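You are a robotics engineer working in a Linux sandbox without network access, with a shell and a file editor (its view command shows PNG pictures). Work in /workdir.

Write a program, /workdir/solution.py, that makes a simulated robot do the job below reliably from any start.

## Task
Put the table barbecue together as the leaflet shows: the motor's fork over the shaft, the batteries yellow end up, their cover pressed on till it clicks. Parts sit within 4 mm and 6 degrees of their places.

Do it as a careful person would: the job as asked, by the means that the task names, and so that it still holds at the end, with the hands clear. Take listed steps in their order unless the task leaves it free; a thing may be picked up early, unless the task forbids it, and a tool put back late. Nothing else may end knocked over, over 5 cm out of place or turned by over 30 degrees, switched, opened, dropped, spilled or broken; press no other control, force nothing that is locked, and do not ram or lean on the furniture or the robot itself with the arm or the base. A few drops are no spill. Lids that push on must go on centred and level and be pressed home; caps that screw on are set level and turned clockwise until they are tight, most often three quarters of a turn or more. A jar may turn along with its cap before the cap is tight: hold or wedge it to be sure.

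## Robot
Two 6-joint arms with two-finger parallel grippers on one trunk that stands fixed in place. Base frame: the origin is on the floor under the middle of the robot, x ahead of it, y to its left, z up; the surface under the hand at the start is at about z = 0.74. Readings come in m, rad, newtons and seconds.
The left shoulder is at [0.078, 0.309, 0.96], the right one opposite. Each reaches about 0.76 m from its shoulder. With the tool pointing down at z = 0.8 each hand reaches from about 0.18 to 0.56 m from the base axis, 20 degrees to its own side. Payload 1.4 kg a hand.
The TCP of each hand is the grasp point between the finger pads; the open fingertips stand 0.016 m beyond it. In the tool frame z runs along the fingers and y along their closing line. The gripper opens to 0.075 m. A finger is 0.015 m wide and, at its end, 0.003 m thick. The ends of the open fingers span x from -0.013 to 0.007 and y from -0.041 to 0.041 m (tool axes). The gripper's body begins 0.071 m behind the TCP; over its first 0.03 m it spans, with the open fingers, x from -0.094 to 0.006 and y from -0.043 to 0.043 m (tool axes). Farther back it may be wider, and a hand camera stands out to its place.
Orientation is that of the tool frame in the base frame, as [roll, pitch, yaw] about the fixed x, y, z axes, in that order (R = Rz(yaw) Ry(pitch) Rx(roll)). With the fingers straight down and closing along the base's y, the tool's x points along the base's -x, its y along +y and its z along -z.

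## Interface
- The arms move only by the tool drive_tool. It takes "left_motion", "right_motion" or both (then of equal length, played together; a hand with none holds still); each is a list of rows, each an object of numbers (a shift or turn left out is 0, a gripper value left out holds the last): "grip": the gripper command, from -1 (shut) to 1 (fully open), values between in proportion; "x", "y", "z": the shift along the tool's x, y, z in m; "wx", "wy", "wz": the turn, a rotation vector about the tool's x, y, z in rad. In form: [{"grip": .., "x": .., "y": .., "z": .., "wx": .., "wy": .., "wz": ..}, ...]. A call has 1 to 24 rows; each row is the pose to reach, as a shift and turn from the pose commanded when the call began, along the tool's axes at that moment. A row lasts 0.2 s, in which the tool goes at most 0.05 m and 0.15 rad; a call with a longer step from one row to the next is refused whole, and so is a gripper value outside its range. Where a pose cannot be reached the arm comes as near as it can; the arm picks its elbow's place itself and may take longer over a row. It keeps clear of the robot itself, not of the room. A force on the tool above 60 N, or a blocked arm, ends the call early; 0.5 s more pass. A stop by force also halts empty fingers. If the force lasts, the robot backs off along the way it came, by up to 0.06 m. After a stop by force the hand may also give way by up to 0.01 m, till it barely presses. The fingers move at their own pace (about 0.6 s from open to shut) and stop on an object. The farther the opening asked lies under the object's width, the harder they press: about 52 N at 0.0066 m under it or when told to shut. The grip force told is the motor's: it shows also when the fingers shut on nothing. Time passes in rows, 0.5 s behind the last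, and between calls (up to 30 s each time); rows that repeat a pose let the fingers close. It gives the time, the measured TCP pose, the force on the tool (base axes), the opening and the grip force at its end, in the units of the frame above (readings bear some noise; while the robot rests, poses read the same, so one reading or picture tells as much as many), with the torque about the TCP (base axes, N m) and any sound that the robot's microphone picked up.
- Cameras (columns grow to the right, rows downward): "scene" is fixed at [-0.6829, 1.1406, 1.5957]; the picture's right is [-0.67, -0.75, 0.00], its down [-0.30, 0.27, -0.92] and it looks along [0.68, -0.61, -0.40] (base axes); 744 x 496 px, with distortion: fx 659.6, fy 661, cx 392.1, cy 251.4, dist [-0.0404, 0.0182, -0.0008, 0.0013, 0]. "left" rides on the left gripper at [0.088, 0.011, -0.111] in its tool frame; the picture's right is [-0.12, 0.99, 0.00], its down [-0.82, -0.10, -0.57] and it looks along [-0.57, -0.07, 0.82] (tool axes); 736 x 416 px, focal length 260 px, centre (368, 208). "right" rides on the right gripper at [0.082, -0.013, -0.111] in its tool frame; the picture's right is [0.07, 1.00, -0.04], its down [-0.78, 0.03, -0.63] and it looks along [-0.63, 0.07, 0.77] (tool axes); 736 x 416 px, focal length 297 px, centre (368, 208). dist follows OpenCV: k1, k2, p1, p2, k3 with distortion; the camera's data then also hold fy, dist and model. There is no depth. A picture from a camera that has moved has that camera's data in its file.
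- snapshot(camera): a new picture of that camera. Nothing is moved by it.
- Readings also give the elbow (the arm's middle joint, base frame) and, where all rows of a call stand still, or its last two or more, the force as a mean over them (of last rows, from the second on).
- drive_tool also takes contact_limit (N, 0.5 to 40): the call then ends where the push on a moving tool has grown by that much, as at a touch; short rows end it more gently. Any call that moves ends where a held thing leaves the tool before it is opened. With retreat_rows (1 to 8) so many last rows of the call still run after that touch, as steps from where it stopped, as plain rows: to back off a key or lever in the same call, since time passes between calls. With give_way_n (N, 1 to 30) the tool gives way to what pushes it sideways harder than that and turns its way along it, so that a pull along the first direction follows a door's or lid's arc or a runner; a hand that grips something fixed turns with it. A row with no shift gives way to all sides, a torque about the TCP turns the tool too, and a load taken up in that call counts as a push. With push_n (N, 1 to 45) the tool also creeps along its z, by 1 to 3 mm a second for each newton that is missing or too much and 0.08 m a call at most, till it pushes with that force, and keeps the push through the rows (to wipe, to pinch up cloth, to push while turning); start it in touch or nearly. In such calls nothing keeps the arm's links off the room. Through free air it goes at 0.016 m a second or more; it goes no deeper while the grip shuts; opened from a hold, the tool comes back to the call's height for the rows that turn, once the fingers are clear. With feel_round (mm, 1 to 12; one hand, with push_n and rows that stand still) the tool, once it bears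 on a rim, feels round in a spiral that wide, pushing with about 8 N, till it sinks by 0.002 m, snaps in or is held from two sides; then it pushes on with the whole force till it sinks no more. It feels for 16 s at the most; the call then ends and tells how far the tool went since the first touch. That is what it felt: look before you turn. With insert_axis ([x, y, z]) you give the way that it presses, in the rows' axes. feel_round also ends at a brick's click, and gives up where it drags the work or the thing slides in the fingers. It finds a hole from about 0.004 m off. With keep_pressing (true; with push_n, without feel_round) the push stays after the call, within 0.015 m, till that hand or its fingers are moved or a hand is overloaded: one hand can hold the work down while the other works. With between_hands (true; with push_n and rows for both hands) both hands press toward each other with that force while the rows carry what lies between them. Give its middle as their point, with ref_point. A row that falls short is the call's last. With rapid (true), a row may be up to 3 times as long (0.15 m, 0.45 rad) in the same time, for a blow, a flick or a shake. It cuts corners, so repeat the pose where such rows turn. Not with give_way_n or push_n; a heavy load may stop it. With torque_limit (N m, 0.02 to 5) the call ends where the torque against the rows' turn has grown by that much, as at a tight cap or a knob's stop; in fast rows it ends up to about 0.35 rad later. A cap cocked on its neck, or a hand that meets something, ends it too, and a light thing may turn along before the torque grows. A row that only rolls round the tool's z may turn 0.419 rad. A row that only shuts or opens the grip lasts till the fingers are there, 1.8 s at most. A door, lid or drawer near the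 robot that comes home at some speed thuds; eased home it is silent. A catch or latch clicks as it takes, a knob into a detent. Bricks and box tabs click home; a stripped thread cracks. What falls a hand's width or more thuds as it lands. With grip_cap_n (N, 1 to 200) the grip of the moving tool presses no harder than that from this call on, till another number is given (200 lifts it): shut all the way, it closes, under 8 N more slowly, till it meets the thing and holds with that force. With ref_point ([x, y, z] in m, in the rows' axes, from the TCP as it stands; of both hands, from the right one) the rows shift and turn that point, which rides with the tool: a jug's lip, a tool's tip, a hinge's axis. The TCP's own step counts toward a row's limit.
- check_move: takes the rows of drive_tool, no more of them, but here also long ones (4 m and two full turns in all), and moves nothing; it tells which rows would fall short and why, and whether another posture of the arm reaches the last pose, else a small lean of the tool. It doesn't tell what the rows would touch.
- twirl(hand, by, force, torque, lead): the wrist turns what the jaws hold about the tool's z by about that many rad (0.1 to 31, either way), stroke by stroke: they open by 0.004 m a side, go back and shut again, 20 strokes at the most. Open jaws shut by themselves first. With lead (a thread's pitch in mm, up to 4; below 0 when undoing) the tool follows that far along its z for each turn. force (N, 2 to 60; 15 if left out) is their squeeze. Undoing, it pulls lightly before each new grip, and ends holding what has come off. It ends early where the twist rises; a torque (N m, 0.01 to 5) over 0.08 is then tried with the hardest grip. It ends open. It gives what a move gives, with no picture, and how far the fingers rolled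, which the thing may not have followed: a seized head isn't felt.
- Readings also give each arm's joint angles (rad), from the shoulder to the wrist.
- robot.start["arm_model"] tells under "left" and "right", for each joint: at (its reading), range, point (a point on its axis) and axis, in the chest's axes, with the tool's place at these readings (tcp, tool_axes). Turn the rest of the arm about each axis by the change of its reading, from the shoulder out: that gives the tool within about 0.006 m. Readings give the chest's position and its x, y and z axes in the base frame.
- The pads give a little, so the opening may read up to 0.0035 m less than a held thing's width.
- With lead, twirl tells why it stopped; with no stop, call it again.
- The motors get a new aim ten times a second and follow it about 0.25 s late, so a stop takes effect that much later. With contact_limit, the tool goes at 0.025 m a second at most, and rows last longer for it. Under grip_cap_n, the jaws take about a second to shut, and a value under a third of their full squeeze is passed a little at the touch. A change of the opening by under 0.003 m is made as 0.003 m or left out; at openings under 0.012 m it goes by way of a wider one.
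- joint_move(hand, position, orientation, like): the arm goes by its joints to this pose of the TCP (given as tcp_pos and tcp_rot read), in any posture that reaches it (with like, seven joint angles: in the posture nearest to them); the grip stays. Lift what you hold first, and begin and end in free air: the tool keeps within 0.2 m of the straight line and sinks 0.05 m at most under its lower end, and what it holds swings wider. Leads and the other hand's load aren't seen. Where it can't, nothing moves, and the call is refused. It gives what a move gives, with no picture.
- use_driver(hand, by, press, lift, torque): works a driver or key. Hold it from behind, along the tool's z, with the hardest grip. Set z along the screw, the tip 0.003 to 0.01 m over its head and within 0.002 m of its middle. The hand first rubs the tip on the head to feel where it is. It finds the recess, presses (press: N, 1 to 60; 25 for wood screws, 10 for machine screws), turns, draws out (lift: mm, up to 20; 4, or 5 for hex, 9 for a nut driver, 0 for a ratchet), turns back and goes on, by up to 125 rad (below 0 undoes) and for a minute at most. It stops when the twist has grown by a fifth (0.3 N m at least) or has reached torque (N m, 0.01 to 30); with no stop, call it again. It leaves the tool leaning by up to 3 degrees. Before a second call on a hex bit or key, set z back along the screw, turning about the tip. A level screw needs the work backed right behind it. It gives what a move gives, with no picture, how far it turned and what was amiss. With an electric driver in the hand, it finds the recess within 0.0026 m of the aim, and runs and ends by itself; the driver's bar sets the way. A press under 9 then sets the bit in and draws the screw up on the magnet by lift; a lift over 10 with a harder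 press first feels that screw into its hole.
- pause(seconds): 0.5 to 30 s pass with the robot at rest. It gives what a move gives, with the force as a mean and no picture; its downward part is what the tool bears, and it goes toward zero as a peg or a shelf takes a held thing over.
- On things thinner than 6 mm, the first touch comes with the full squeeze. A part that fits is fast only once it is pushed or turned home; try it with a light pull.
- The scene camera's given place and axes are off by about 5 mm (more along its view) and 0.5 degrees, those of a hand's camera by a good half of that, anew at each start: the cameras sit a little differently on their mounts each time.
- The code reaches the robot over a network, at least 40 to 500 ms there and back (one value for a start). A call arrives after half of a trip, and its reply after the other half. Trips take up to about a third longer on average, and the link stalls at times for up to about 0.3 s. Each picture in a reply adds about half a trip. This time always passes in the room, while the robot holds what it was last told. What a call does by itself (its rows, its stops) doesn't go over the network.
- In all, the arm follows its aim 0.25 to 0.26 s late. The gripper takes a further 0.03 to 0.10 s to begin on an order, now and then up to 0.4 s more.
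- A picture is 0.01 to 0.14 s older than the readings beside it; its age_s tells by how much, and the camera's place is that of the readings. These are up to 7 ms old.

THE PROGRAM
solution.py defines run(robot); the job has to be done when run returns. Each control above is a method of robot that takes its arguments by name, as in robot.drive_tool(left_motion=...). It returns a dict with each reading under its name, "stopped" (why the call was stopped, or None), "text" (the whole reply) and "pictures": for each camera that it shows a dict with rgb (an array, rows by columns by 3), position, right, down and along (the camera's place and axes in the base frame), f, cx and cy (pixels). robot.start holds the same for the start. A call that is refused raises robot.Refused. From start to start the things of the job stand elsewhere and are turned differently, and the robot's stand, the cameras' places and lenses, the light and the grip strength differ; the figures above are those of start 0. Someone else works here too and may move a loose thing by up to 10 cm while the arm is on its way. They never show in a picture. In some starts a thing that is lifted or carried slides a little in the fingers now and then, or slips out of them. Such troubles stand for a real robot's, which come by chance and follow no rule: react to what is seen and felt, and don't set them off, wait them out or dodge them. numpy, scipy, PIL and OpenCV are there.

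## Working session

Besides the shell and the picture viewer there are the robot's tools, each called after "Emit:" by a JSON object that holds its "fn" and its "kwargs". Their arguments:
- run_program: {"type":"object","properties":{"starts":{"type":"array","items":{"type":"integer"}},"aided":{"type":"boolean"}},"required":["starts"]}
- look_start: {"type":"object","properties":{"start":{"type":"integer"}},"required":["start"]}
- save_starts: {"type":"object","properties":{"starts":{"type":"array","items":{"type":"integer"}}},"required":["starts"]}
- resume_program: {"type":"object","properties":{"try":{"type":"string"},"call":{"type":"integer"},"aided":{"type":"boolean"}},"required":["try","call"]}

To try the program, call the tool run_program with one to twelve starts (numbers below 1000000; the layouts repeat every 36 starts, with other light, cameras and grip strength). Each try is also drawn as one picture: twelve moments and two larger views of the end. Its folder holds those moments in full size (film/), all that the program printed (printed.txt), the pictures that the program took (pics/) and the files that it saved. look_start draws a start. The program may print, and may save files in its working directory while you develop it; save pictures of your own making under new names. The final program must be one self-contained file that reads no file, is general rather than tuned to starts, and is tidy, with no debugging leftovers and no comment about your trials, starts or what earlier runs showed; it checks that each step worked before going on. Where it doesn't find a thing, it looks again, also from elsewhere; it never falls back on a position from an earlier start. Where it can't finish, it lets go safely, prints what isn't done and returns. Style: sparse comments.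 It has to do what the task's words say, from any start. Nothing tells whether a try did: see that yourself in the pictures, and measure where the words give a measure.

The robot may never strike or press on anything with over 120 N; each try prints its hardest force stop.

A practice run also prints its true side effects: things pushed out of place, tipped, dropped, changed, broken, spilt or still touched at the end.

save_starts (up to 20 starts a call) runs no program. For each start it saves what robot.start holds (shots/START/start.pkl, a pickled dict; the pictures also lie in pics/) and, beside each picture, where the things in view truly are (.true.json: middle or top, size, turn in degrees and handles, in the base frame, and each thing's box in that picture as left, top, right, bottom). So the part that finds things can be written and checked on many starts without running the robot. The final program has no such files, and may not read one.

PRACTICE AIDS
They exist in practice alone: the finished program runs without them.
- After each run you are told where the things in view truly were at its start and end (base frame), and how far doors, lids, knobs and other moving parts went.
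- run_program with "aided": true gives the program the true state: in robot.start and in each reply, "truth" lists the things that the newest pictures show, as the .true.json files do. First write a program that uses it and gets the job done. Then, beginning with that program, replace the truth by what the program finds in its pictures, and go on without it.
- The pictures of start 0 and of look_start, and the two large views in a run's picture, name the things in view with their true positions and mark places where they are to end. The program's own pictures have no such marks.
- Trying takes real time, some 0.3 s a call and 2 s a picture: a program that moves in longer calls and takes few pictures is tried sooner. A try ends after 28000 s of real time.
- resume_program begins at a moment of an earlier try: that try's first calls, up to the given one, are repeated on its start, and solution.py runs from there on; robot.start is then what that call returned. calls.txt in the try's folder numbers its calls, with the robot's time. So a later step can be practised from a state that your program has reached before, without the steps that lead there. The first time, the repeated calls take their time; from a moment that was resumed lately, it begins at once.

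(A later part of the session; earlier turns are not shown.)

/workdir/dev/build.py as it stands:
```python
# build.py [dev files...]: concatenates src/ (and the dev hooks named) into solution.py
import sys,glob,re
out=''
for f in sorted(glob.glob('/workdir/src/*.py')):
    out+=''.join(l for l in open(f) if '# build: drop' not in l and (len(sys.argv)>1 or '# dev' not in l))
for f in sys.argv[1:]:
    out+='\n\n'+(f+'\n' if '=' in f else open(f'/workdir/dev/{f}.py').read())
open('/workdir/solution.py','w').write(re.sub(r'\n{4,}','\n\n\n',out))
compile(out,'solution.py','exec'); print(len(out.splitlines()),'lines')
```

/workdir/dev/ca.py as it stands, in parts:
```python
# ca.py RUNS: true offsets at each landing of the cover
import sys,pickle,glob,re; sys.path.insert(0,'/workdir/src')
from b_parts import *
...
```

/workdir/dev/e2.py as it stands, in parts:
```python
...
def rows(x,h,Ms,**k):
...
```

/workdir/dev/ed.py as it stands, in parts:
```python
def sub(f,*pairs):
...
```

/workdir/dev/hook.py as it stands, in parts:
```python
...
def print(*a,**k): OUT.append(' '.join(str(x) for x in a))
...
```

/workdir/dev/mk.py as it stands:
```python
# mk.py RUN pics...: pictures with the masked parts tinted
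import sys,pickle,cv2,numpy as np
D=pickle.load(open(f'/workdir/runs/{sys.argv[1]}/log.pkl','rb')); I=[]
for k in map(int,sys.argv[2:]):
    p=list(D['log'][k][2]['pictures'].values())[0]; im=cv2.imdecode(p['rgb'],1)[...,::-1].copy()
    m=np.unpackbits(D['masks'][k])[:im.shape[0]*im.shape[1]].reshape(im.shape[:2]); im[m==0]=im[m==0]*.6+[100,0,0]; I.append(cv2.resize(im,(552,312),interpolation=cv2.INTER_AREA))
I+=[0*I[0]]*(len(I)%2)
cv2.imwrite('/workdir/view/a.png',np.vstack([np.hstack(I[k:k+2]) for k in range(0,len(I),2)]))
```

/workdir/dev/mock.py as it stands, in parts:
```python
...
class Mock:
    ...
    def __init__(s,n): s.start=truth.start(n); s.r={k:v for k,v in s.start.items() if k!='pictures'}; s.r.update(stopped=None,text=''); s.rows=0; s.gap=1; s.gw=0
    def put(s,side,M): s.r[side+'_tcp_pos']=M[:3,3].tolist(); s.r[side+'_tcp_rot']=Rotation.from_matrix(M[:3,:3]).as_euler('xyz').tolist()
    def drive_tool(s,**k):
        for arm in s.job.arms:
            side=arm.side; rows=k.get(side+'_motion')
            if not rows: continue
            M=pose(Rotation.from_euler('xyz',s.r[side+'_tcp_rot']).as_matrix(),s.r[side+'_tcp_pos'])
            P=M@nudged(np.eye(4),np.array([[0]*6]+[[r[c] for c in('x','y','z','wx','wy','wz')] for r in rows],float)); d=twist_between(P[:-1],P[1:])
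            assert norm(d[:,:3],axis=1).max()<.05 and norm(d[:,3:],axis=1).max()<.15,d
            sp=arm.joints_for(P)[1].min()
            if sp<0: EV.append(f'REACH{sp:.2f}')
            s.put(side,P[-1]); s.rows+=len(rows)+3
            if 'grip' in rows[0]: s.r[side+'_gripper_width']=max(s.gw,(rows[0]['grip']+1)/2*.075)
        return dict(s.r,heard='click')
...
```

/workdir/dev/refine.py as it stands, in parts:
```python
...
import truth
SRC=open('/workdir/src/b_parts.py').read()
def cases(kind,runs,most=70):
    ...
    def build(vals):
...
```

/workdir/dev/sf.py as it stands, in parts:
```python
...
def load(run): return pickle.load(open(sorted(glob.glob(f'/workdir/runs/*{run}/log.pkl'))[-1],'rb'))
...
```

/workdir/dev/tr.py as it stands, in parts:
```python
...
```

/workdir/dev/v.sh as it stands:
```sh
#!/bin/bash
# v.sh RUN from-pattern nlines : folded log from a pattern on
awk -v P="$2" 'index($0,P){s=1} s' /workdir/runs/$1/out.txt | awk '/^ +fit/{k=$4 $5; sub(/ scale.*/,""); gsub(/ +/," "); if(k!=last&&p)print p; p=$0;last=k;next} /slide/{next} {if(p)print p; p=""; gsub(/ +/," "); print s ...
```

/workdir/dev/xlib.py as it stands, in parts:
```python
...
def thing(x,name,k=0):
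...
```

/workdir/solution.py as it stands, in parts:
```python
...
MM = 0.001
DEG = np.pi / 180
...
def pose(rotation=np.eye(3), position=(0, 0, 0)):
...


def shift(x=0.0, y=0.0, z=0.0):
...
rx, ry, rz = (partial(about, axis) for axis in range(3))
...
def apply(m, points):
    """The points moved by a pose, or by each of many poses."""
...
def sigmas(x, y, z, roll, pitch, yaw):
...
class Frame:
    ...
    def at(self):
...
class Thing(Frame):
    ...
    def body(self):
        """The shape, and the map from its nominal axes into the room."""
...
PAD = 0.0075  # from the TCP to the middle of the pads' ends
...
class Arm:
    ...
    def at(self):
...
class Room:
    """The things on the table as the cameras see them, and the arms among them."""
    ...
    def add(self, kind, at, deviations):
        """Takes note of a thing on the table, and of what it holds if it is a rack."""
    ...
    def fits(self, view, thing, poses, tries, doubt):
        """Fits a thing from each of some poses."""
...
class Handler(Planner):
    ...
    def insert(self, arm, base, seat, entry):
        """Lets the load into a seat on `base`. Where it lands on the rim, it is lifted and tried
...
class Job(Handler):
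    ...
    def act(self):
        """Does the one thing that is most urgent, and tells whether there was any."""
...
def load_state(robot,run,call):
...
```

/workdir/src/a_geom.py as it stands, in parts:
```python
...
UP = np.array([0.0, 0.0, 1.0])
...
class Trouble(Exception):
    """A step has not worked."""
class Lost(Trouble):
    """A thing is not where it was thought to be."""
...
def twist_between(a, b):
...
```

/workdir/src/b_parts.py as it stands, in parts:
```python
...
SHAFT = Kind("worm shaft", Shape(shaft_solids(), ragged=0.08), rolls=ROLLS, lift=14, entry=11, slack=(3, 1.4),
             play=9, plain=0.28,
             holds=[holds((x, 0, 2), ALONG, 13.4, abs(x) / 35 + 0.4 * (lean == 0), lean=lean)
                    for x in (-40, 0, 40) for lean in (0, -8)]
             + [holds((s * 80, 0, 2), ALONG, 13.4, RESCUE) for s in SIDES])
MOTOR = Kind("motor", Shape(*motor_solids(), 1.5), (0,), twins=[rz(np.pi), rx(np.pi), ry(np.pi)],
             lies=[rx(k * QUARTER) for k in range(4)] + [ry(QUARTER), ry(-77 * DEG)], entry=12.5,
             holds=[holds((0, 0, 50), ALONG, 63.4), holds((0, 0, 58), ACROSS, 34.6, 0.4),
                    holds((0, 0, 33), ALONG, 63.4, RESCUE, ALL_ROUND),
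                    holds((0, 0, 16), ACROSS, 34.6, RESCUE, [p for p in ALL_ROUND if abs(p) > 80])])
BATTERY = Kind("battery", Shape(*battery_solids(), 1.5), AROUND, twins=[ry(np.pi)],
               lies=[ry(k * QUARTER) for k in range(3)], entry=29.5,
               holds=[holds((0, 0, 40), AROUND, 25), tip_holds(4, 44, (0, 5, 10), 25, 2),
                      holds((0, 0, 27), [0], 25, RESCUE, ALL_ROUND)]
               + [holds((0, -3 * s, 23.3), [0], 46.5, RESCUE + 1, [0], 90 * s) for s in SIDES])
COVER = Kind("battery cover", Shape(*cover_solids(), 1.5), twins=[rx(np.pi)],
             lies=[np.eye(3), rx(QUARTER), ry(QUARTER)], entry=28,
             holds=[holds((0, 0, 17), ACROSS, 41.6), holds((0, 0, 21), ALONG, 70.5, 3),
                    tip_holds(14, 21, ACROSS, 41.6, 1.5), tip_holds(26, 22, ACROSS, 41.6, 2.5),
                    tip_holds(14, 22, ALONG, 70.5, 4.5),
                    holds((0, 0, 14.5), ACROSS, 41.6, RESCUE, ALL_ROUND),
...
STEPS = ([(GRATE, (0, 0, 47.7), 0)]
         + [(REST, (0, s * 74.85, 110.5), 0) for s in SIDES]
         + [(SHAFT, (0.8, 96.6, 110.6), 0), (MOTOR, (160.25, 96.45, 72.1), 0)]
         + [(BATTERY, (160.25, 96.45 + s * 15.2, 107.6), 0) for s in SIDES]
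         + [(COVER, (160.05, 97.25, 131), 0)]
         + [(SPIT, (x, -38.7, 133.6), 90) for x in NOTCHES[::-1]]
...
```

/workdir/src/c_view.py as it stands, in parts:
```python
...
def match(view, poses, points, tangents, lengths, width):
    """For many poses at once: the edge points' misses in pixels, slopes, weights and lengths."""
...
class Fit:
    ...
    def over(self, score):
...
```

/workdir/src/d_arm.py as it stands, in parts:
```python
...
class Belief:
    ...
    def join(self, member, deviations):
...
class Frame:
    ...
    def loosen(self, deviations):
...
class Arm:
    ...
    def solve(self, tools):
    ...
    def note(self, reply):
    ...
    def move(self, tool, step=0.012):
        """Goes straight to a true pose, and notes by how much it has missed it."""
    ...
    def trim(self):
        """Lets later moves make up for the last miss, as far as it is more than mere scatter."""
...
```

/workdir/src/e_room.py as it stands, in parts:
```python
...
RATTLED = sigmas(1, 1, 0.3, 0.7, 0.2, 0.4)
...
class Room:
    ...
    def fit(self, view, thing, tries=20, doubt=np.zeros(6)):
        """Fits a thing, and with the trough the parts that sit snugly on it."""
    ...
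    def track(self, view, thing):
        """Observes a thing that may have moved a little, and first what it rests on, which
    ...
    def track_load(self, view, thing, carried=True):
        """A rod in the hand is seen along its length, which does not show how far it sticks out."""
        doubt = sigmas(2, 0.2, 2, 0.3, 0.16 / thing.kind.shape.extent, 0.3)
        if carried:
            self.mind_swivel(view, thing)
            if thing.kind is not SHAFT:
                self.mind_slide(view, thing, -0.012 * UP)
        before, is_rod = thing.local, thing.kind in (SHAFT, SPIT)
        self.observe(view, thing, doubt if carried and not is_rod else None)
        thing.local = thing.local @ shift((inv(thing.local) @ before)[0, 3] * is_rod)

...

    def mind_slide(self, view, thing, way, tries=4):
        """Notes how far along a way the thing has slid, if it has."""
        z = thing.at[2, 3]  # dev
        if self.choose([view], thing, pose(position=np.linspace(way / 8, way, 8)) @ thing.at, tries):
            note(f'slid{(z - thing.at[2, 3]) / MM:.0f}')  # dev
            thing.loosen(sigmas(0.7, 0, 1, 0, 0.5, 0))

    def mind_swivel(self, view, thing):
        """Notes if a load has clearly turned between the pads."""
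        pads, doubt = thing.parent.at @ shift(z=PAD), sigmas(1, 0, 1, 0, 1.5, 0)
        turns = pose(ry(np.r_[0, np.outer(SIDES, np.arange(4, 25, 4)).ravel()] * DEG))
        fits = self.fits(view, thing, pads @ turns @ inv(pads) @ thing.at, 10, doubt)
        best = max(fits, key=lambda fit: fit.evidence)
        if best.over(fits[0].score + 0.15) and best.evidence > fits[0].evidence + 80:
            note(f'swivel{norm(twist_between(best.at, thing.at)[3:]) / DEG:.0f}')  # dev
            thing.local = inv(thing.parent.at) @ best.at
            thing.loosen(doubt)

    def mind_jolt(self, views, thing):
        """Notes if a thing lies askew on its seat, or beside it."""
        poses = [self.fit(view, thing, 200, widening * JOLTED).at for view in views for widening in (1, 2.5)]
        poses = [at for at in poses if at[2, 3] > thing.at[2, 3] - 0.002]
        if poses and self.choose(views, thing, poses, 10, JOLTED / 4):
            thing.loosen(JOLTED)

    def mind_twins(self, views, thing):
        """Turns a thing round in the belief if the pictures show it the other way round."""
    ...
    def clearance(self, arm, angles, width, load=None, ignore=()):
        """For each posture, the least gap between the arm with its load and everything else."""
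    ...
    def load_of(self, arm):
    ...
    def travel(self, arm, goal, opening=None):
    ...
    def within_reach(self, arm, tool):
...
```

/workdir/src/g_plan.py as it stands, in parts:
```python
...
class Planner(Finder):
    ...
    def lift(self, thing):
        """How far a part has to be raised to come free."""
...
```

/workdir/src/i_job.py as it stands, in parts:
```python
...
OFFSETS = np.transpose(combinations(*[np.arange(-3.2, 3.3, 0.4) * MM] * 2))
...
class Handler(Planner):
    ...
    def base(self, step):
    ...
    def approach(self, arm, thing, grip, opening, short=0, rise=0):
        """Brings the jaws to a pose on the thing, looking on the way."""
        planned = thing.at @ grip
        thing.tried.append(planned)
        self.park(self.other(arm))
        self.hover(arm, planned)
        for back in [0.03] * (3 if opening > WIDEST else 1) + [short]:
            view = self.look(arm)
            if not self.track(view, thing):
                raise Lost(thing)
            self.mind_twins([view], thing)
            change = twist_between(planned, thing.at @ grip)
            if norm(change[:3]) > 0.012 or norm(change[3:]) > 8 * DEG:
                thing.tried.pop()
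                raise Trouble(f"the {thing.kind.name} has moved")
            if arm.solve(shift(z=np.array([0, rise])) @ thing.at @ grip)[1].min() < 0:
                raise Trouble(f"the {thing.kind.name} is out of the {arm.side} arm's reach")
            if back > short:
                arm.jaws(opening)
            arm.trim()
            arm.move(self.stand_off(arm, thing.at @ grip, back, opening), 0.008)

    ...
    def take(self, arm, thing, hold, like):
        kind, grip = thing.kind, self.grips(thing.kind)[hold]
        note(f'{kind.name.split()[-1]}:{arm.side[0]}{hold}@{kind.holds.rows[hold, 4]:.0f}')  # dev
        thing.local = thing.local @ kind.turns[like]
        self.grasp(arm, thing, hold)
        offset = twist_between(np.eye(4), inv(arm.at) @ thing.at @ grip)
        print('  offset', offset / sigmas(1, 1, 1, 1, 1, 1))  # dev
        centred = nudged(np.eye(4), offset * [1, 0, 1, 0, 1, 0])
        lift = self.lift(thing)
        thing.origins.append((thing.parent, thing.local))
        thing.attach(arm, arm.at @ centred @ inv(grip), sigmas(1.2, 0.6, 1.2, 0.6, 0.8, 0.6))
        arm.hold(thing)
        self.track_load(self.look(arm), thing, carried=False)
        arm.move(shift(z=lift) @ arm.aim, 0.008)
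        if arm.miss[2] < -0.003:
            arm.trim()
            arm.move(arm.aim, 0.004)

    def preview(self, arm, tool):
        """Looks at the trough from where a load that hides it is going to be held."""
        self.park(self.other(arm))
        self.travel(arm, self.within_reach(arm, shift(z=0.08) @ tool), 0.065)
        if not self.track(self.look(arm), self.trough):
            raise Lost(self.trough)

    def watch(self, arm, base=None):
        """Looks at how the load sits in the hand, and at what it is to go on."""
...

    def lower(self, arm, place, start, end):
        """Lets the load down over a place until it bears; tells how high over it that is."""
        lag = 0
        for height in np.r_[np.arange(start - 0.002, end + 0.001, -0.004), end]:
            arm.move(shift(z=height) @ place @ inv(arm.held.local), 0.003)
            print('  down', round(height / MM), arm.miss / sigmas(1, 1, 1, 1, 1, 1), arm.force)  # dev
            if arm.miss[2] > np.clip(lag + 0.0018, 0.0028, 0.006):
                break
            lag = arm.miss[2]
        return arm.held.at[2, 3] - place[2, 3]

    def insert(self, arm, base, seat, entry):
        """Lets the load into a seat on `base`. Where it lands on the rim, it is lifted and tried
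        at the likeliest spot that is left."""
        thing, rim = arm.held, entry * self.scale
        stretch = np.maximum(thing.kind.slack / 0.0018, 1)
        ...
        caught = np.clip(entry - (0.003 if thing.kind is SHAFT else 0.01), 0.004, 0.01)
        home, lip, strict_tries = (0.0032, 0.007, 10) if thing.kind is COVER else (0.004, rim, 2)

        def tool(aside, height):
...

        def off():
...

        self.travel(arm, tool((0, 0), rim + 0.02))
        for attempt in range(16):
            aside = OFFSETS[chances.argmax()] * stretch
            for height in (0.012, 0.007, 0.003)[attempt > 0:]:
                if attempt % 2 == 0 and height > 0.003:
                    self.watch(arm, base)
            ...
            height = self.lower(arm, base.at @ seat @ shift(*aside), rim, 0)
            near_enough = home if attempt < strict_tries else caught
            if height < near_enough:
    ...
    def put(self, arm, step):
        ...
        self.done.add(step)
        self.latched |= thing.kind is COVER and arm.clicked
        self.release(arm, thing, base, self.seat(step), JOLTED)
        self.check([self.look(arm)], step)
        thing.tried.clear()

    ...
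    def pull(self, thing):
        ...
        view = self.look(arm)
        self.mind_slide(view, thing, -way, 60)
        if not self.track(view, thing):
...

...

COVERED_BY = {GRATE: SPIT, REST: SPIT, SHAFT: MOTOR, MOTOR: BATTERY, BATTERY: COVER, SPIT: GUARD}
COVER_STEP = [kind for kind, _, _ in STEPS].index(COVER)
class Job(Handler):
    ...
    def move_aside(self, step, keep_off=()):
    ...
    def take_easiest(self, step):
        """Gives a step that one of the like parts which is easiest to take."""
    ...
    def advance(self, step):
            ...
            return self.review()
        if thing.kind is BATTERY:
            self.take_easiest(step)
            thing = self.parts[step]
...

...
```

View /workdir/view/a.png

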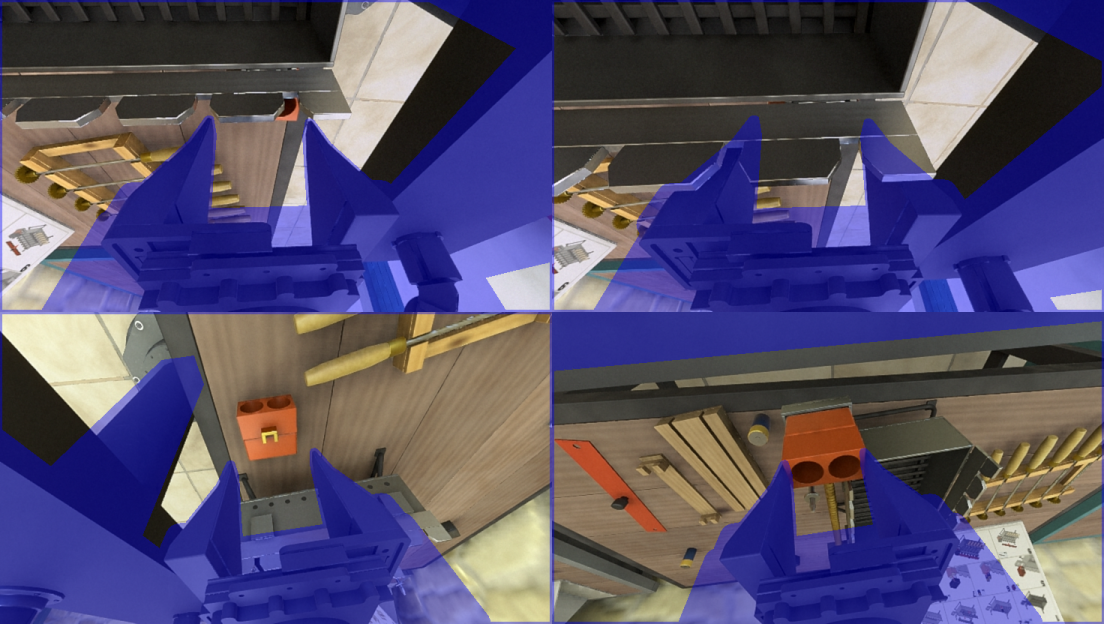

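```bash
cd /workdir && ls dev | tr '\n' ' '; grep -c "NOTE swivel" runs/*/out.txt | grep -v ":0" | tr '\n' ' '; cat > dev/rp.py <<'E'
# replay of logged replies into the current build (python dev/build.py hook r0 first)
import sys; sys.path.insert(0,'/workdir')
import solution as S, builtins
from solution import *
P=builtins.print
class Done(Exception): pass
class Replay:
    class Refused(Exception): pass
    def __init__(s,log,i,end): s.log,s.i,s.end=log,i,end
    def __getattr__(s,n):
        def f(**k):
            s.i+=1
            if s.i>s.end or s.log[s.i][0]!=n: raise Done(f'{s.i} {n}')
            r=dict(s.log[s.i][2])
            if 'refused' in r: raise s.Refused(r['refused'])
            r['pictures']={c:{**p,'rgb':cv2.imdecode(p['rgb'],1)} for c,p in r['pictures'].items()}
            return r
        return f
def opened(run):
    return pickle.load(open(f'/workdir/runs/{run}/log.pkl','rb'))['log'],sorted(pickle.load(open(f'/workdir/runs/{run}/states.pkl','rb')))
def true_of(log,i,thing):
    T=[x for x in log[i][2].get('truth') or [] if x['name'].split()[-1]==thing.kind.name.split()[-1]]
    m=apply(thing.body[1],thing.kind.shape.middle)
    return min(T,key=lambda x:norm(m-x['centre'])) if T else None
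E
cat > /tmp/sw.py <<'E'
import sys; sys.path.insert(0,'/workdir/dev')
from rp import *
for f in sorted(glob.glob('/workdir/runs/0[23][289]_*/out.txt')):
    run=f.split('/')[3]; ev=[int(l.split()[-1])-1 for l in open(f) if l.startswith('NOTE swivel')]
    if not ev: continue
    log,st=opened(run); seen=set()
    for i in ev:
        a=max(k for k in st if k<i)
        if a in seen: continue
        seen.add(a); R=Replay(log,a,i); job=load_state(R,run,a)
        old=Room.mind_swivel
        def sw(self,view,thing):
            if R.i<i: return old(self,view,thing)
            pads, doubt = thing.parent.at @ shift(z=PAD), sigmas(1, 0, 1, 0, 1.5, 0)
            A=np.arange(-24,25,4); F=self.fits(view,thing,pads@pose(ry(A*DEG))@inv(pads)@thing.at,10,doubt)
            G=self.fits(view,thing,shift(z=np.arange(0,-17,-2)*MM)@thing.at,10,doubt)
            k=np.argmax([x.evidence for x in F]); j=np.argmax([x.evidence for x in G]); t=true_of(log,i,thing); d=lambda x:f'{x.score:.2f}/{x.evidence:.0f} dz{(apply(x.at,thing.kind.shape.middle*self.scale)[2]-t["centre"][2])/MM:.0f} t{np.arccos(x.at[2,2])/DEG:.0f}'
            P(run,i,thing.kind.name,'true tilt',t['tilt'],'| now',d(G[0]),'| swivel',A[k],d(F[k]),'| slide',2*j,d(G[j]),flush=True); raise Done('ok')
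        Room.mind_swivel=sw
        try: job.act()
        except Done as e:
            if str(e)!='ok': P(run,i,'diverged',e)
        Room.mind_swivel=old
E
python /tmp/sw.py
```

```text
ba.pkl ba.py ba0.py ba2.py ba3.py bt.py build.py c.py ca.py ce.py crop.py e1.py e2.py e3.py ed.py endoff.py eo.py fitg.py ft.py hook.py kin.py kin20.pkl lay.py leaf.pkl leaf.py lv.py md.py mk.py mock.py mont.py mv.py o.sh old params.json pm.py r0.py r1.py r2.py r3.py r4.py r5.py r6.py r7.py r8.py refine.py rel.py replay.py sf.py stiff.py t1.py t2.py tr.py truth.py v.py v.sh vz.py xlib.py runs/029_start24/out.txt:1 runs/029_start29/out.txt:1 runs/029_start30/out.txt:1 runs/032_start146/out.txt:1 runs/032_start148/out.txt:5 029_start24 47 grate true tilt 10 | now 0.30/108 dz5 t3 | swivel -12 0.54/649 dz4 t10 | slide 2 0.30/116 dz5 t3
029_start29 332 battery true tilt 0 | now 0.42/43 dz-2 t3 | swivel -16 0.69/125 dz1 t11 | slide 2 0.42/44 dz-2 t3
029_start30 58 grate true tilt 6 | now 0.37/302 dz5 t1 | swivel -8 0.58/816 dz5 t6 | slide 0 0.37/302 dz5 t1
032_start146 220 motor true tilt 14 | now 0.29/32 dz7 t3 | swivel 12 0.74/426 dz3 t12 | slide 0 0.29/32 dz7 t3
032_start148 70 grate true tilt 0 | now 0.00/-0 dz-0 t0 | swivel 24 0.48/143 dz1 t24 | slide 0 0.00/-0 dz-0 t0
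032_start148 348 motor true tilt 1 | now 0.20/-32 dz18 t0 | swivel 24 0.38/78 dz15 t28 | slide 16 0.85/375 dz3 t0
```

```bash
cd /workdir && python dev/mk.py 032_start148 49 70; W=110 X='^ fit.*trough|twins|STATE|over' dev/v.sh 032_start148 "NOTE grate:r9" 36; python dev/rel.py 032_start148 grate 47 135 | awk 'NR%3==1' | tr '\n' ';' | sed 's/  */ /g'; sed -n '/^def fit_shape/,/^def sweep/p' src/c_view.py
```

```text
NOTE grate:r9@56 36
 fit 938 pic 37 grate 0.62/1902 d [ 1. 3.4 -1.3 0.2 0.2 0.4]
 fit 940 pic 40 grate 0.59/2211 d [-1. 1.6 0.1 0.1 0. 0.3]
 width 0.0112 miss [ 0.32 -0.03 -0.16 0.1 -0.16 0.06]
 offset [-0.91 -0.07 -0.17 0.01 0.08 0.06]
 fit 941 pic 43 grate 0.58/2399 d [-0.4 0.3 -0.2 0.1 0.2 -0.1]
STATE 45
 fit 943 pic 49 trough 0.54/296 d [ 3. 0.4 1.3 0.1 -0.1 0.2]
 fit 965 pic 49 grate 0.50/2585 d [-0.8 -0.1 -0.8 0.2 0.9 -0.1]
NOTE slid12 50
 fit 967 pic 49 grate 0.47/2403 d [ 0.1 -0.2 2.1 0.2 0.8 -0.1]
 over [-0. -0.] [-1.21 -0.6 69.69 -0.41 0.2 0.02] miss [-1.05 -0.01 -4.05 -0.37 0.27 0.03] [-3. -0.7 -4.7]
 fit 969 pic 51 trough 0.46/316 d [ 4.1 0.7 0.3 0. -0. -0.2]
 fit 991 pic 51 grate 0.39/1789 d [-0.1 -0.2 0.1 0.3 1.7 -0.1]
NOTE slid2 52
 fit 993 pic 51 grate 0.52/2592 d [ 2.7 -0.5 3.3 0.1 0.2 -0. ]
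 over [-0. -0.] [-1.14 -1.96 66.72 -0.36 0.4 0.04] miss [-1.04 -1.45 -1.99 -0.29 0.46 0.04] [ 5.6 2.2 -3.7]
 over [-0. -0.] [ 0.16 0.51 65.37 0.19 -0.24 -0.12] miss [-0.01 0.34 0.55 0.14 -0.26 -0.12] [ 7.6 4.2 -3.7]
 down 60 [ 0.95 0.07 1.88 0.14 -0.27 -0.23] [ 0.1 -0.3 -2. ]
 down 56 [ 1.06 0.15 2.58 0.14 -0.38 -0.23] [-0.5 0.5 -2.8]
 down 52 [ 0.98 0.33 2.2 0.18 -0.27 -0.13] [-0.4 0.4 -2.9]
 down 48 [-0.11 0.51 2.2 0.18 -0.27 -0.13] [ 2.6 2.2 -3. ]
 down 44 [ 0.41 0.89 1.82 0.18 -0.28 -0.13] [-1.6 -1.8 -2.6]
 down 40 [ 0.52 0.28 2.33 0.14 -0.39 -0.24] [ 5.4 1.2 -3.3]
 down 36 [-0.07 -0.04 2.44 0.15 -0.28 -0.24] [ 0. -0.4 -3.7]
 down 32 [-0.35 0.04 1.35 0.15 -0.28 -0.24] [-0.6 0.2 -3. ]
 down 28 [-0.24 0.12 2.26 0.09 -0.16 -0.27] [-3.4 -2.1 -3.6]
 down 24 [-0.52 0.3 2.76 0.15 -0.28 -0.24] [ 0.6 0.8 -2.9]
 down 20 [-0.61 1.08 2.88 0.15 -0.28 -0.12] [ 5.1 2. -3. ]
 down 16 [ 0. 1.07 1.98 0.15 -0.29 -0.12] [ 1.7 1.2 -3.9]
 down 12 [ 0.02 -0.05 1.99 0.15 -0.29 -0.24] [-4.4 -1.9 -3.5]
 down 8 [-0.07 0.23 2.8 0.15 -0.35 -0.29] [ 4.6 3.2 -4.9]
 down 4 [-0.05 -0.19 2.71 0.15 -0.35 -0.29] [ 1.8 -0.1 -2. ]
 down 0 [ 0.06 -0.31 2.95 0.15 -0.29 -0.35] [ 0.3 0. -2.6]
 fit 995 pic 70 trough 0.74/672 d [ 0.5 1.2 -0.2 -0. -0. 0.2]
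 fit 1008 pic 70 grate 0.00/0 d [0. 0. 0. 0. 0. 0.]
47 [-10.7 -2.4 137.4] 0 t3;52 [ -3.6 -2.3 142.5] 0 t1;55 [ -0.8 -0.9 135.4] -1 t0;58 [ -0.8 -0.9 122.4] -1 t0;61 [ -2.6 -2.2 109.4] -1 t0;64 [-1.6 -2. 98.3] -1 t0;67 [-1.7 -1. 86.3] -1 t0;71 [ 10.5 -1.1 146.5] 0 t23;74 [ 5.7 -2.9 139.4] 0 t24;77 [ 5.7 -2.9 127.4] 0 t24;80 [ 7.6 -2.6 121.4] 0 t25;84 [ 1.1 0.4 141.5] -4 t0;87 [ 1.2 -0.6 147.5] -4 t0;90 [ -1.7 -1. 138.4] -4 t0;94 [ 0.3 5.4 144.5] -2 t0;97 [ -0.7 5.2 132.4] -1 t1;100 [ -0.7 5.2 147.5] -1 t1;103 [ -1.4 3.1 139.4] -1 t1;106 [ 2.4 4.7 130.4] -1 t1;109 [ 1.7 2.6 146.5] -1 t1;112 [ 4.3 6. 137.4] -2 t1;115 [ -0.1 1.3 140.5] -1 t0;118 [ 1.1 0.4 131.4] -1 t0;121 [ 2.1 0.6 117.4] -1 t0;124 [ 2.1 0.6 106.3] -1 t0;127 [ 2.1 0.6 93.3] -1 t0;130 [ 2.1 0.6 81.3] -1 t0;134 [ 0.9 1.4 80.3] -1 t0;def fit_shape(view, shape, guess, spread, scale, others=(), tries=60):
    """Fits the shape's edges from many starts around a guess whose covariance is `spread`."""
    spread = spread + np.eye(6) * 1e-10
    prior = block_diag(inv(spread), 1)  # a seventh value swells the round solids
    twists = np.c_[SCATTER[:tries] @ np.linalg.cholesky(spread).T, np.zeros(tries)]
    stages = [(130, (5, 4, 3, 2, 1.5)), (300, (1.5, 1.2, 1)), (700, (1, 0.8, 0.7, 0.7))]
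    at = guess
    for (most, widths), keep in zip(stages, (max(4, tries // 8), 1, 1)):
        index, points, lengths = visible_edges(view, shape, at, scale, others, most)
        if len(index) < 8:
            return Fit(guess)
        swell = shape.ragged * (points - shape.points[index] * scale)
        for width in widths:
            poses = nudged(guess, twists[:, :6])
            miss, slope, weight, length = match(view, poses, points + twists[:, 6:, None] * swell,
                                                shape.tangent[index], lengths, width)
            slope = np.dstack([slope, (slope[..., :3] @ poses[:, :3, :3] * swell).sum(-1)])
            weighted = (slope * (weight * length * PER_PIXEL / max(1, width) ** 2)[..., None])
            information = weighted.mT @ slope
            pull = (weighted * miss[..., None]).sum(1)
            score = (weight * length).sum(1) / length.sum(1)
            merit = (score * np.clip(np.median(length.sum(1)) / 12, 12, 60)
                     - 0.25 * ((twists @ prior) * twists).sum(1))
            twists = twists + np.linalg.solve(information + prior,
                                              (pull - twists @ prior)[..., None])[..., 0]
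        order = np.argsort(-merit)[:keep]
        best = order[0]
        twists, at = twists[order], poses[best]
    known = np.c_[information[best], pull[best]]
    known = known[:6] - np.outer(known[:6, 6], known[6]) / (known[6, 6] + 1)
    return Fit(at, known[:, :6], known[:, 7], score[best], length[best].sum())


ASPECTS = unit(np.array([p for p in product(range(-2, 3), repeat=3) if 2 in np.abs(p)]))


@cache
def sketch(shape, aspect):
    """A few edge points and their directions, spread evenly over the shape as seen from one side."""
    eye = shape.middle + 0.45 * ASPECTS[aspect]
    points = shape.outline(eye)
    lengths = shape.length * norm(np.cross(shape.tangent, ASPECTS[aspect]), axis=1)
    along = np.cumsum(lengths * ~shape.hides(eye, points))
    index = np.searchsorted(along, along[-1] * (np.arange(48) + 0.5) / 48)
    return np.float32(points[index].T), np.float32(shape.tangent[index].T)


def sweep(view, unexplained, shape, poses, scale):
```

View /workdir/view/a.png

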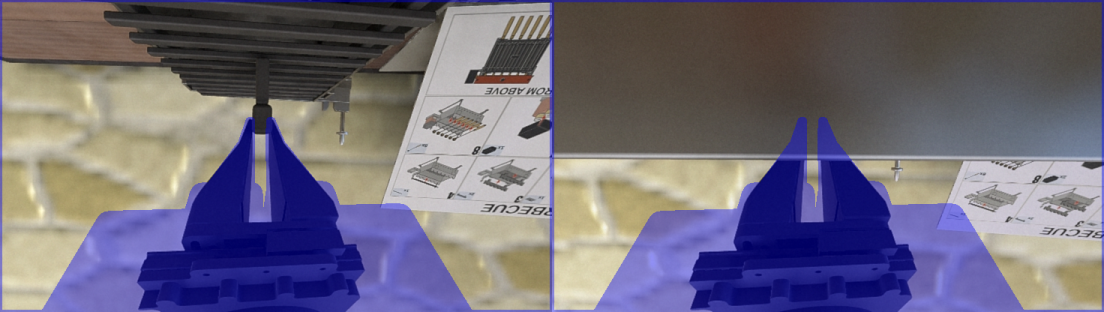

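```bash
cd /workdir && cat > /tmp/sl.py <<'E'
import sys,pickle,glob,re; sys.path.insert(0,'/workdir/src')
from b_parts import *
for f in sorted(glob.glob('/workdir/runs/02[89]*/log.pkl')+glob.glob('/workdir/runs/032*/log.pkl')):
    log=pickle.load(open(f,'rb'))['log']; out=[]
    for l in open(f.replace('log.pkl','out.txt')):
        m=re.match(r'NOTE (\w+):([lr])\d+@(\S+) (\d+)',l)
        if not m: continue
        side={'l':'left','r':'right'}[m[2]]; i=int(m[4]); g=None; prev=None; n=0
        for j in range(i,min(i+70,len(log))):
            name,k,r=log[j]; rows=k.get(side+'_motion')
            if not rows or 'refused' in r: continue
            if g is None:
                if rows[0].get('grip')==-1: g=j
                else: continue
            elif 'grip' in rows[0] or r[side+'_gripper_width']<.001: break
            H=pose(Rotation.from_euler('xyz',r[side+'_tcp_rot']).as_matrix(),r[side+'_tcp_pos'])
            T=[x for x in r.get('truth') or [] if x['name'].endswith(m[1])]
            if T:
                P=[apply(inv(H),x['centre']) for x in T]; p=min(P,key=lambda q:norm(q-(0 if prev is None else prev)))
                if prev is not None and .0062<norm(p-prev)<.03: out.append(f"{m[1]}@{m[3]}#{n}{(H[:3,:3]@(p-prev)/MM).round().astype(int)}")
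                if prev is None or norm(p-prev)<.03: prev=p
            n+=1
    if out: print(f.split('/')[3][1:],re.sub(' +',' ',' '.join(out)))
E
python /tmp/sl.py; python dev/tr.py 032_start150 block 1 700 | grep -o "^[0-9]*\|block \[0.4[678][0-9]*, -0.3[56][0-9]*" | tr '\n' ' ' | sed 's/\([0-9]*\) block/\n\1 block/g' | awk '{if($3!=p)print $1,$3,$4; p=$3}' | head
```

```text
28_start21 grate@30#3[-4 -5 0] grate@30#8[-1 0 -7] battery@0#3[ 5 -4 -2]
28_start23 rest@40#2[ 4 -5 -2] motor@0#3[6 6 1] motor@0#4[ 6 13 0] battery@30#2[ 6 -2 2] spit@0#2[4 6 0]
28_start24 rest@20#3[3 2 6]
28_start28 grate@30#2[-6 7 -2] rest@30#2[-2 -7 -1] rest@30#3[ 5 -14 -1] shaft@20#3[-5 -8 0] shaft@20#4[ 8 -1 1] battery@10#3[ 13 -10 3] battery@0#2[-5 -3 4] battery@0#3[-7 -8 -3] cover@20#2[ 7 -6 3] spit@10#2[-2 5 -3] guard@30#2[ 6 -15 0]
28_start30 grate@30#3[-2 6 -2] grate@30#4[ 6 -5 -1]
28_start31 battery@10#3[-5 -4 1] battery@60#3[-1 -7 5] cover@52#2[-5 -4 5] spit@30#3[ 5 11 -1] spit@20#3[ 6 12 -1] spit@20#2[ 4 13 -1] spit@10#2[ 4 14 -1] spit@10#2[ 3 14 -1]
28_start32 rest@20#2[-3 7 -1] rest@30#2[-4 7 -3] shaft@10#2[-3 9 1] motor@-15#2[ 1 11 6] battery@20#2[-3 6 -1] battery@0#2[-11 14 0] cover@0#3[-4 8 -2] spit@20#2[-3 -5 0] guard@20#2[-3 11 -2]
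29_start20 grate@0#2[-4 6 -5] rest@0#2[10 -8 0] rest@0#2[ 12 -10 -4] shaft@0#3[12 -7 2] motor@0#2[-2 -7 -5] battery@40#3[-2 -7 9] battery@0#3[-10 -2 0] cover@30#2[-4 -6 1] spit@0#3[-3 7 1] spit@0#3[-2 6 2] guard@40#3[12 -9 3]
29_start24 rest@20#3[3 3 6] motor@0#2[-15 17 2] rest@20#2[ 2 -7 -6] shaft@0#3[ 0 -9 -3] motor@0#3[ 4 -19 -1] battery@0#2[ 4 -12 4] battery@0#3[ 9 -15 -3] battery@56#3[ -7 -11 -5] cover@47#3[-11 -5 10] spit@0#2[ -9 -10 -4] spit@0#2[ -9 -10 -2] spit@10#2[-8 -9 4] spit@10#3[ 0 -3 -6] spit@10#2[ -9 -10 -2] spit@10#2[-12 -10 0] spit@10#2[-11 -11 1] guard@0#2[ -4 -15 -5]
29_start27 motor@0#3[2 6 5] battery@0#2[ 5 -7 0] guard@30#3[ 3 -6 1]
29_start29 rest@47#2[ 4 -12 -7] shaft@20#3[ 0 -11 -5] motor@0#2[-8 -8 -4] battery@40#3[ 0 -11 3] battery@62#3[13 -2 7] battery@0#3[ 5 -10 3] battery@0#4[ 7 -12 0] cover@0#2[ -8 1 -13] cover@0#3[-9 -3 2] spit@10#2[ 1 8 -1] spit@10#2[ 4 5 -1] spit@20#2[7 3 0] guard@20#2[ 1 -12 -4]
29_start30 motor@0#2[-3 -6 1] cover@52#3[ 3 -4 3]
29_start34 grate@30#3[ 6 -2 -8] spit@0#3[-6 -2 -4]
29_start35 spit@10#2[ -6 -20 -1] spit@20#2[ -7 -20 -2] spit@20#2[ -6 -20 -5] spit@30#2[ -7 -20 -6] spit@30#2[ -1 -21 -10] spit@40#2[ -7 -22 -9]
29_start7 rest@10#2[ 0 6 -2] rest@30#2[-1 10 -2] guard@20#3[5 5 0]
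32_start144 grate@47#3[1 6 0] cover@40#4[ 0 -1 -7] spit@20#2[ 4 -7 -1] spit@20#2[ 2 -7 -2] spit@30#3[ 0 -6 -3] spit@30#3[-1 -8 -3] spit@40#2[-1 -6 -3] spit@47#3[-3 -9 -4]
32_start145 grate@20#3[-4 8 0] rest@20#2[ 1 -9 -3] rest@10#2[ 6 -15 -4] shaft@20#2[ 4 -13 -3] motor@0#2[ 7 -12 -1] battery@20#2[ 1 -20 3] battery@52#2[ 5 -13 10] cover@40#2[ 1 -10 3] guard@20#2[ 5 -13 0]
32_start146 rest@40#3[-3 4 -6] shaft@20#2[-2 5 -4] motor@20#1[ 0 2 -16] motor@20#2[-12 5 -5] motor@20#3[-8 -3 1] battery@0#3[-6 6 2] battery@0#2[ 2 6 -1] spit@0#2[-3 6 -1] spit@0#2[-3 6 0] spit@0#2[-1 6 -1] spit@0#2[-1 6 -1] guard@30#2[-2 6 -2]
32_start147 grate@40#3[13 -3 -4] rest@20#2[ 3 -11 -4] rest@47#3[ 6 -14 -13] shaft@10#2[ 1 -11 -4] motor@30#2[ 8 -13 -7] battery@0#3[ 4 -9 -2] battery@52#3[-2 -7 5] cover@20#2[-4 -5 0] spit@0#2[ 0 -8 1] spit@10#3[ 0 -7 -1] spit@10#2[-2 -7 0] spit@20#2[-4 -6 -3] spit@40#2[-7 -7 -4] spit@52#3[-7 -6 -7] guard@20#2[ 0 -17 -3]
32_start148 grate@56#3[-5 3 -5] motor@20#2[-2 6 -2] rest@20#2[-1 7 -3] motor@10#1[ -1 -2 -16] motor@10#26[ 6 -1 2] motor@20#1[ -1 1 -17]
32_start150 grate@40#3[-7 -7 -1] rest@20#2[ 4 -12 -2] rest@40#3[ 5 -14 -4] shaft@10#3[ -2 -16 -4] motor@40#2[3 6 3] motor@40#3[-5 -7 3] motor@40#4[5 0 8] motor@40#5[-6 0 -9] motor@40#6[9 8 0] motor@40#7[-3 8 0] motor@40#8[16 0 1] motor@40#9[ 0 -7 -1] battery@0#2[ 9 -15 0] battery@0#3[ 2 -7 0] battery@30#3[ 5 -27 7] battery@30#4[ 5 -7 0] cover@20#2[9 4 3] cover@10#3[-7 -9 -2] spit@0#2[-5 9 -2] spit@0#3[-3 9 -2] spit@10#3[-2 9 -2] spit@10#3[ 0 8 -2] spit@20#2[ 0 8 -1] spit@40#2[2 8 1] guard@20#3[10 1 -1] guard@20#3[10 1 -1]
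32_start152 rest@20#2[ 2 -7 -2] rest@40#2[ 4 -9 -3] shaft@10#2[ 1 -9 -1] motor@0#2[-2 -7 0] battery@47#3[ 3 -7 2] cover@20#2[ 4 -5 0]
```

```bash
cd /workdir && cat > /tmp/e1.py <<'E'
import sys; sys.path.insert(0,'/workdir/dev')
from ed import sub
sub('src/b_parts.py','(COVER, (160.05, 97.25, 131), 0)','(COVER, (160.1, 97, 131), 0)')
sub('src/e_room.py',
'''        if carried:
            self.mind_swivel(view, thing)
            if thing.kind is not SHAFT:
                self.mind_slide(view, thing, -0.012 * UP)
''','''        if carried and self.fit(view, thing).length > 50:
            slides = np.outer(np.arange(-21, 10, 1.5) * MM, UP)
            if not self.mind_swivel(view, thing, slides) and thing.kind is not SHAFT:
                self.mind_slide(view, thing, slides)
''',
'''    def mind_slide(self, view, thing, way, tries=4):
        """Notes how far along a way the thing has slid, if it has."""''',
'''    def mind_slide(self, view, thing, slides, tries=4):
        """Notes by which of some shifts the thing has slid, if it has."""''',
'pose(position=np.linspace(way / 8, way, 8)) @ thing.at','pose(position=slides) @ thing.at',
('    def mind_swivel(self','    def mind_jolt'),
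'''    def mind_swivel(self, view, thing, slides):
        """Notes if a load has clearly turned between the pads rather than slid, and tells so."""
        def best(poses):
            return max(self.fits(view, thing, poses @ thing.at, 10, doubt), key=lambda fit: fit.evidence)

        pads, doubt = thing.parent.at @ shift(z=PAD), sigmas(1, 0, 1, 0, 1.5, 0)
        turned = best(pads @ pose(ry(np.arange(-24, 25, 4) * DEG)) @ inv(pads))
        if norm(twist_between(turned.at, thing.at)[3:]) < 3 * DEG:
            return False
        slid = best(pose(position=slides))
        clear = turned.over(slid.score + 0.15) and turned.evidence > slid.evidence + (80 if turned.over(0.78) else 200)
        if clear:
            note(f'swivel{norm(twist_between(turned.at, thing.at)[3:]) / DEG:.0f}')  # dev
            thing.local = inv(thing.parent.at) @ turned.at
            thing.loosen(doubt)
        return clear

''')
sub('src/i_job.py',
'''            if not self.track(view, thing):
                raise Lost(thing)
            self.mind_twins([view], thing)
''','''            seen = self.track(view, thing)
            if seen is False:
                raise Lost(thing)
            if seen is None and len(thing.tried) < 6:
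                thing.tried += [planned] * 2
                raise Trouble(f"the {thing.kind.name} is hidden from the {arm.side} hand")
            self.mind_twins([view], thing)
''',
'''        lift = self.lift(thing)
        thing.origins''','''        lift = shift(z=self.lift(thing))
        thing.origins''',
('        arm.move(shift(z=lift) @ arm.aim, 0.008)','    def preview'),
'''        lifted = lift @ thing.at
        arm.move(lift @ arm.aim, 0.008)
        self.watch(arm)
        if thing.at[2, 3] < lifted[2, 3] - 0.003:
            arm.trim()
            arm.move(self.within_reach(arm, shift(*(lifted - thing.at)[:3, 3]) @ arm.at), 0.004)

''',
'''    def lower(self, arm, place, start, end):''',
'''    def bring_over(self, arm, place):
        """Brings the load to a place by way of a height at which it has room all round."""
        tools = shift(z=np.arange(6) * 0.01) @ place @ inv(arm.held.local)
        tools[0] = self.within_reach(arm, tools[0])
        angles, spare = arm.solve(tools)
        gaps = self.clearance(arm, angles, arm.width, self.load_of(arm))
        roomy = np.argmax(gaps.clip(0, 0.017).round(3) * (spare > 0.02))
        self.travel(arm, tools[roomy])
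        if roomy:
            arm.trim()
            arm.move(tools[roomy], 0.004)
            arm.move(tools[0], 0.006)

    def lower(self, arm, place, start, end):''',
'''        home, lip, strict_tries = (0.0032, 0.007, 10) if thing.kind is COVER else (0.004, rim, 2)
''','''        home, caught, lip = (0.0032, 0.0036, 0.007) if thing.kind is COVER else (0.004, caught, rim)
''',
'''        self.travel(arm, tool((0, 0), rim + 0.02))
''','''        self.bring_over(arm, base.at @ seat @ shift(z=rim + 0.02))
''',
'''            aside = OFFSETS[chances.argmax()] * stretch
''','''            aside = OFFSETS[chances.argmax()] * stretch
            base.loosen(0.5 * RATTLED * (attempt > 0))
''',
'home if attempt < strict_tries else caught','home if attempt < 2 else caught',
'''        self.latched |= thing.kind is COVER and arm.clicked
''','''        self.latched |= thing.kind is COVER and arm.clicked
        self.shaken |= thing.kind is MOTOR or step == len(STEPS) - 2
''',
'self.mind_slide(view, thing, -way, 60)','self.mind_slide(view, thing, np.linspace(-way / 8, -way, 8), 60)',
'SHAFT: MOTOR, MOTOR','SHAFT: BATTERY, MOTOR',
'''        if thing.kind is BATTERY:
            self.take_easiest(step)''','''        if thing.kind is SHAFT and step + 1 in self.done and self.move_aside(step + 1):
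            return
        if thing.kind is BATTERY:
            self.take_easiest(step)''')
E
python /tmp/e1.py && grep -n "def over" -A3 src/c_view.py && grep -n "def loosen" -A8 src/*.py | head -20 && python dev/build.py hook 'RUN,CALL,UNTIL="032_start150",287,6' r6
```

```text
178:    def over(self, score):
179-        return bool(self.length > 50 and self.score > score)
180-
181-
src/d_arm.py:67:    def loosen(self, deviations):
src/d_arm.py-68-        self.belief.fade(self.span, 1, deviations)
src/d_arm.py-69-
src/d_arm.py-70-
src/d_arm.py-71-class Thing(Frame):
src/d_arm.py-72-    def __init__(self, kind, parent, local, deviations):
src/d_arm.py-73-        super().__init__(parent.belief, parent, local, deviations)
src/d_arm.py-74-        self.kind, self.fallen, self.pulls, self.tried, self.origins = kind, False, 0, [], []
src/d_arm.py-75-
2734 lines
```

Emit:
{"fn": "resume_program", "kwargs": {"try": "032_start150", "call": 287, "aided": true}}

```text
start 150: the program ran to its end; ended at 868 s after 157 calls; force stops 0; side effects: none; picture: runs/033_start150/film.png
truly, at the start (base frame, m): barbecue trough middle [0.611, 0.019, 0.814], turned -94.0 degrees; charcoal grate middle [0.376, 0.017, 0.759], turned -78.0 degrees; notched spit rest middle [0.442, -0.272, 0.768], turned -12.0 degrees; notched spit rest middle [0.451, -0.23, 0.768], turned -12.0 degrees; brass worm shaft middle [0.469, -0.362, 0.753], turned -177.0 degrees; red spit motor middle [0.651, -0.267, 0.764], turned 51.0 degrees; blue battery middle [0.497, -0.519, 0.755], turned 80.0 degrees; blue battery middle [0.612, -0.511, 0.755], turned 69.0 degrees; cogged spit middle [0.511, 0.504, 0.755], turned -96.0 degrees; cogged spit middle [0.506, 0.458, 0.755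], turned -96.0 degrees; cogged spit middle [0.501, 0.41, 0.755], turned -96.0 degrees; cogged spit middle [0.496, 0.363, 0.755], turned -96.0 degrees; cogged spit middle [0.491, 0.316, 0.755], turned -96.0 degrees; cogged spit middle [0.486, 0.269, 0.755], turned -96.0 degrees; red cog guard middle [0.495, -0.455, 0.744], turned 11.0 degrees; battery cover middle [0.753, -0.301, 0.746], turned -140.0 degrees
truly, at the end (base frame, m): barbecue trough middle [0.445, 0.019, 0.814], turned -167.0 degrees; charcoal grate middle [0.464, 0.048, 0.808], turned -167.0 degrees; notched spit rest middle [0.483, -0.026, 0.849], turned 13.0 degrees; notched spit rest middle [0.449, 0.123, 0.849], turned 13.0 degrees; brass worm shaft middle [0.484, -0.049, 0.844], turned -167.0 degrees; red spit motor middle [0.334, -0.084, 0.838], turned -167.0 degrees; blue battery middle [0.333, -0.101, 0.864], turned 144.0 degrees; blue battery middle [0.612, -0.511, 0.755], turned 69.0 degrees; cogged spit middle [0.511, 0.504, 0.755], turned -96.0 degrees; cogged spit middle [0.506, 0.458, 0.755], turned -96.0 degrees; cogged spit middle [0.501, 0.41, 0.755], turned -96.0 degrees; cogged spit middle [0.496, 0.363, 0.755], turned -96.0 degrees; cogged spit middle [0.491, 0.316, 0.755], turned -96.0 degrees; cogged spit middle [0.486, 0.269, 0.755], turned -96.0 degrees; red cog guard middle [0.495, -0.455, 0.744], turned 11.0 degrees; battery cover middle [0.753, -0.301, 0.746], turned -140.0 degrees
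? ? [worm shaft LOST #18] found[ 1  4  2  0 -1  0] aside motor:r14@10 shaft:r80@10 motor:r14@10 x battery:r79@0 779s
```

```bash
cd /workdir && python dev/build.py hook r0
```

```text
2726 lines
```

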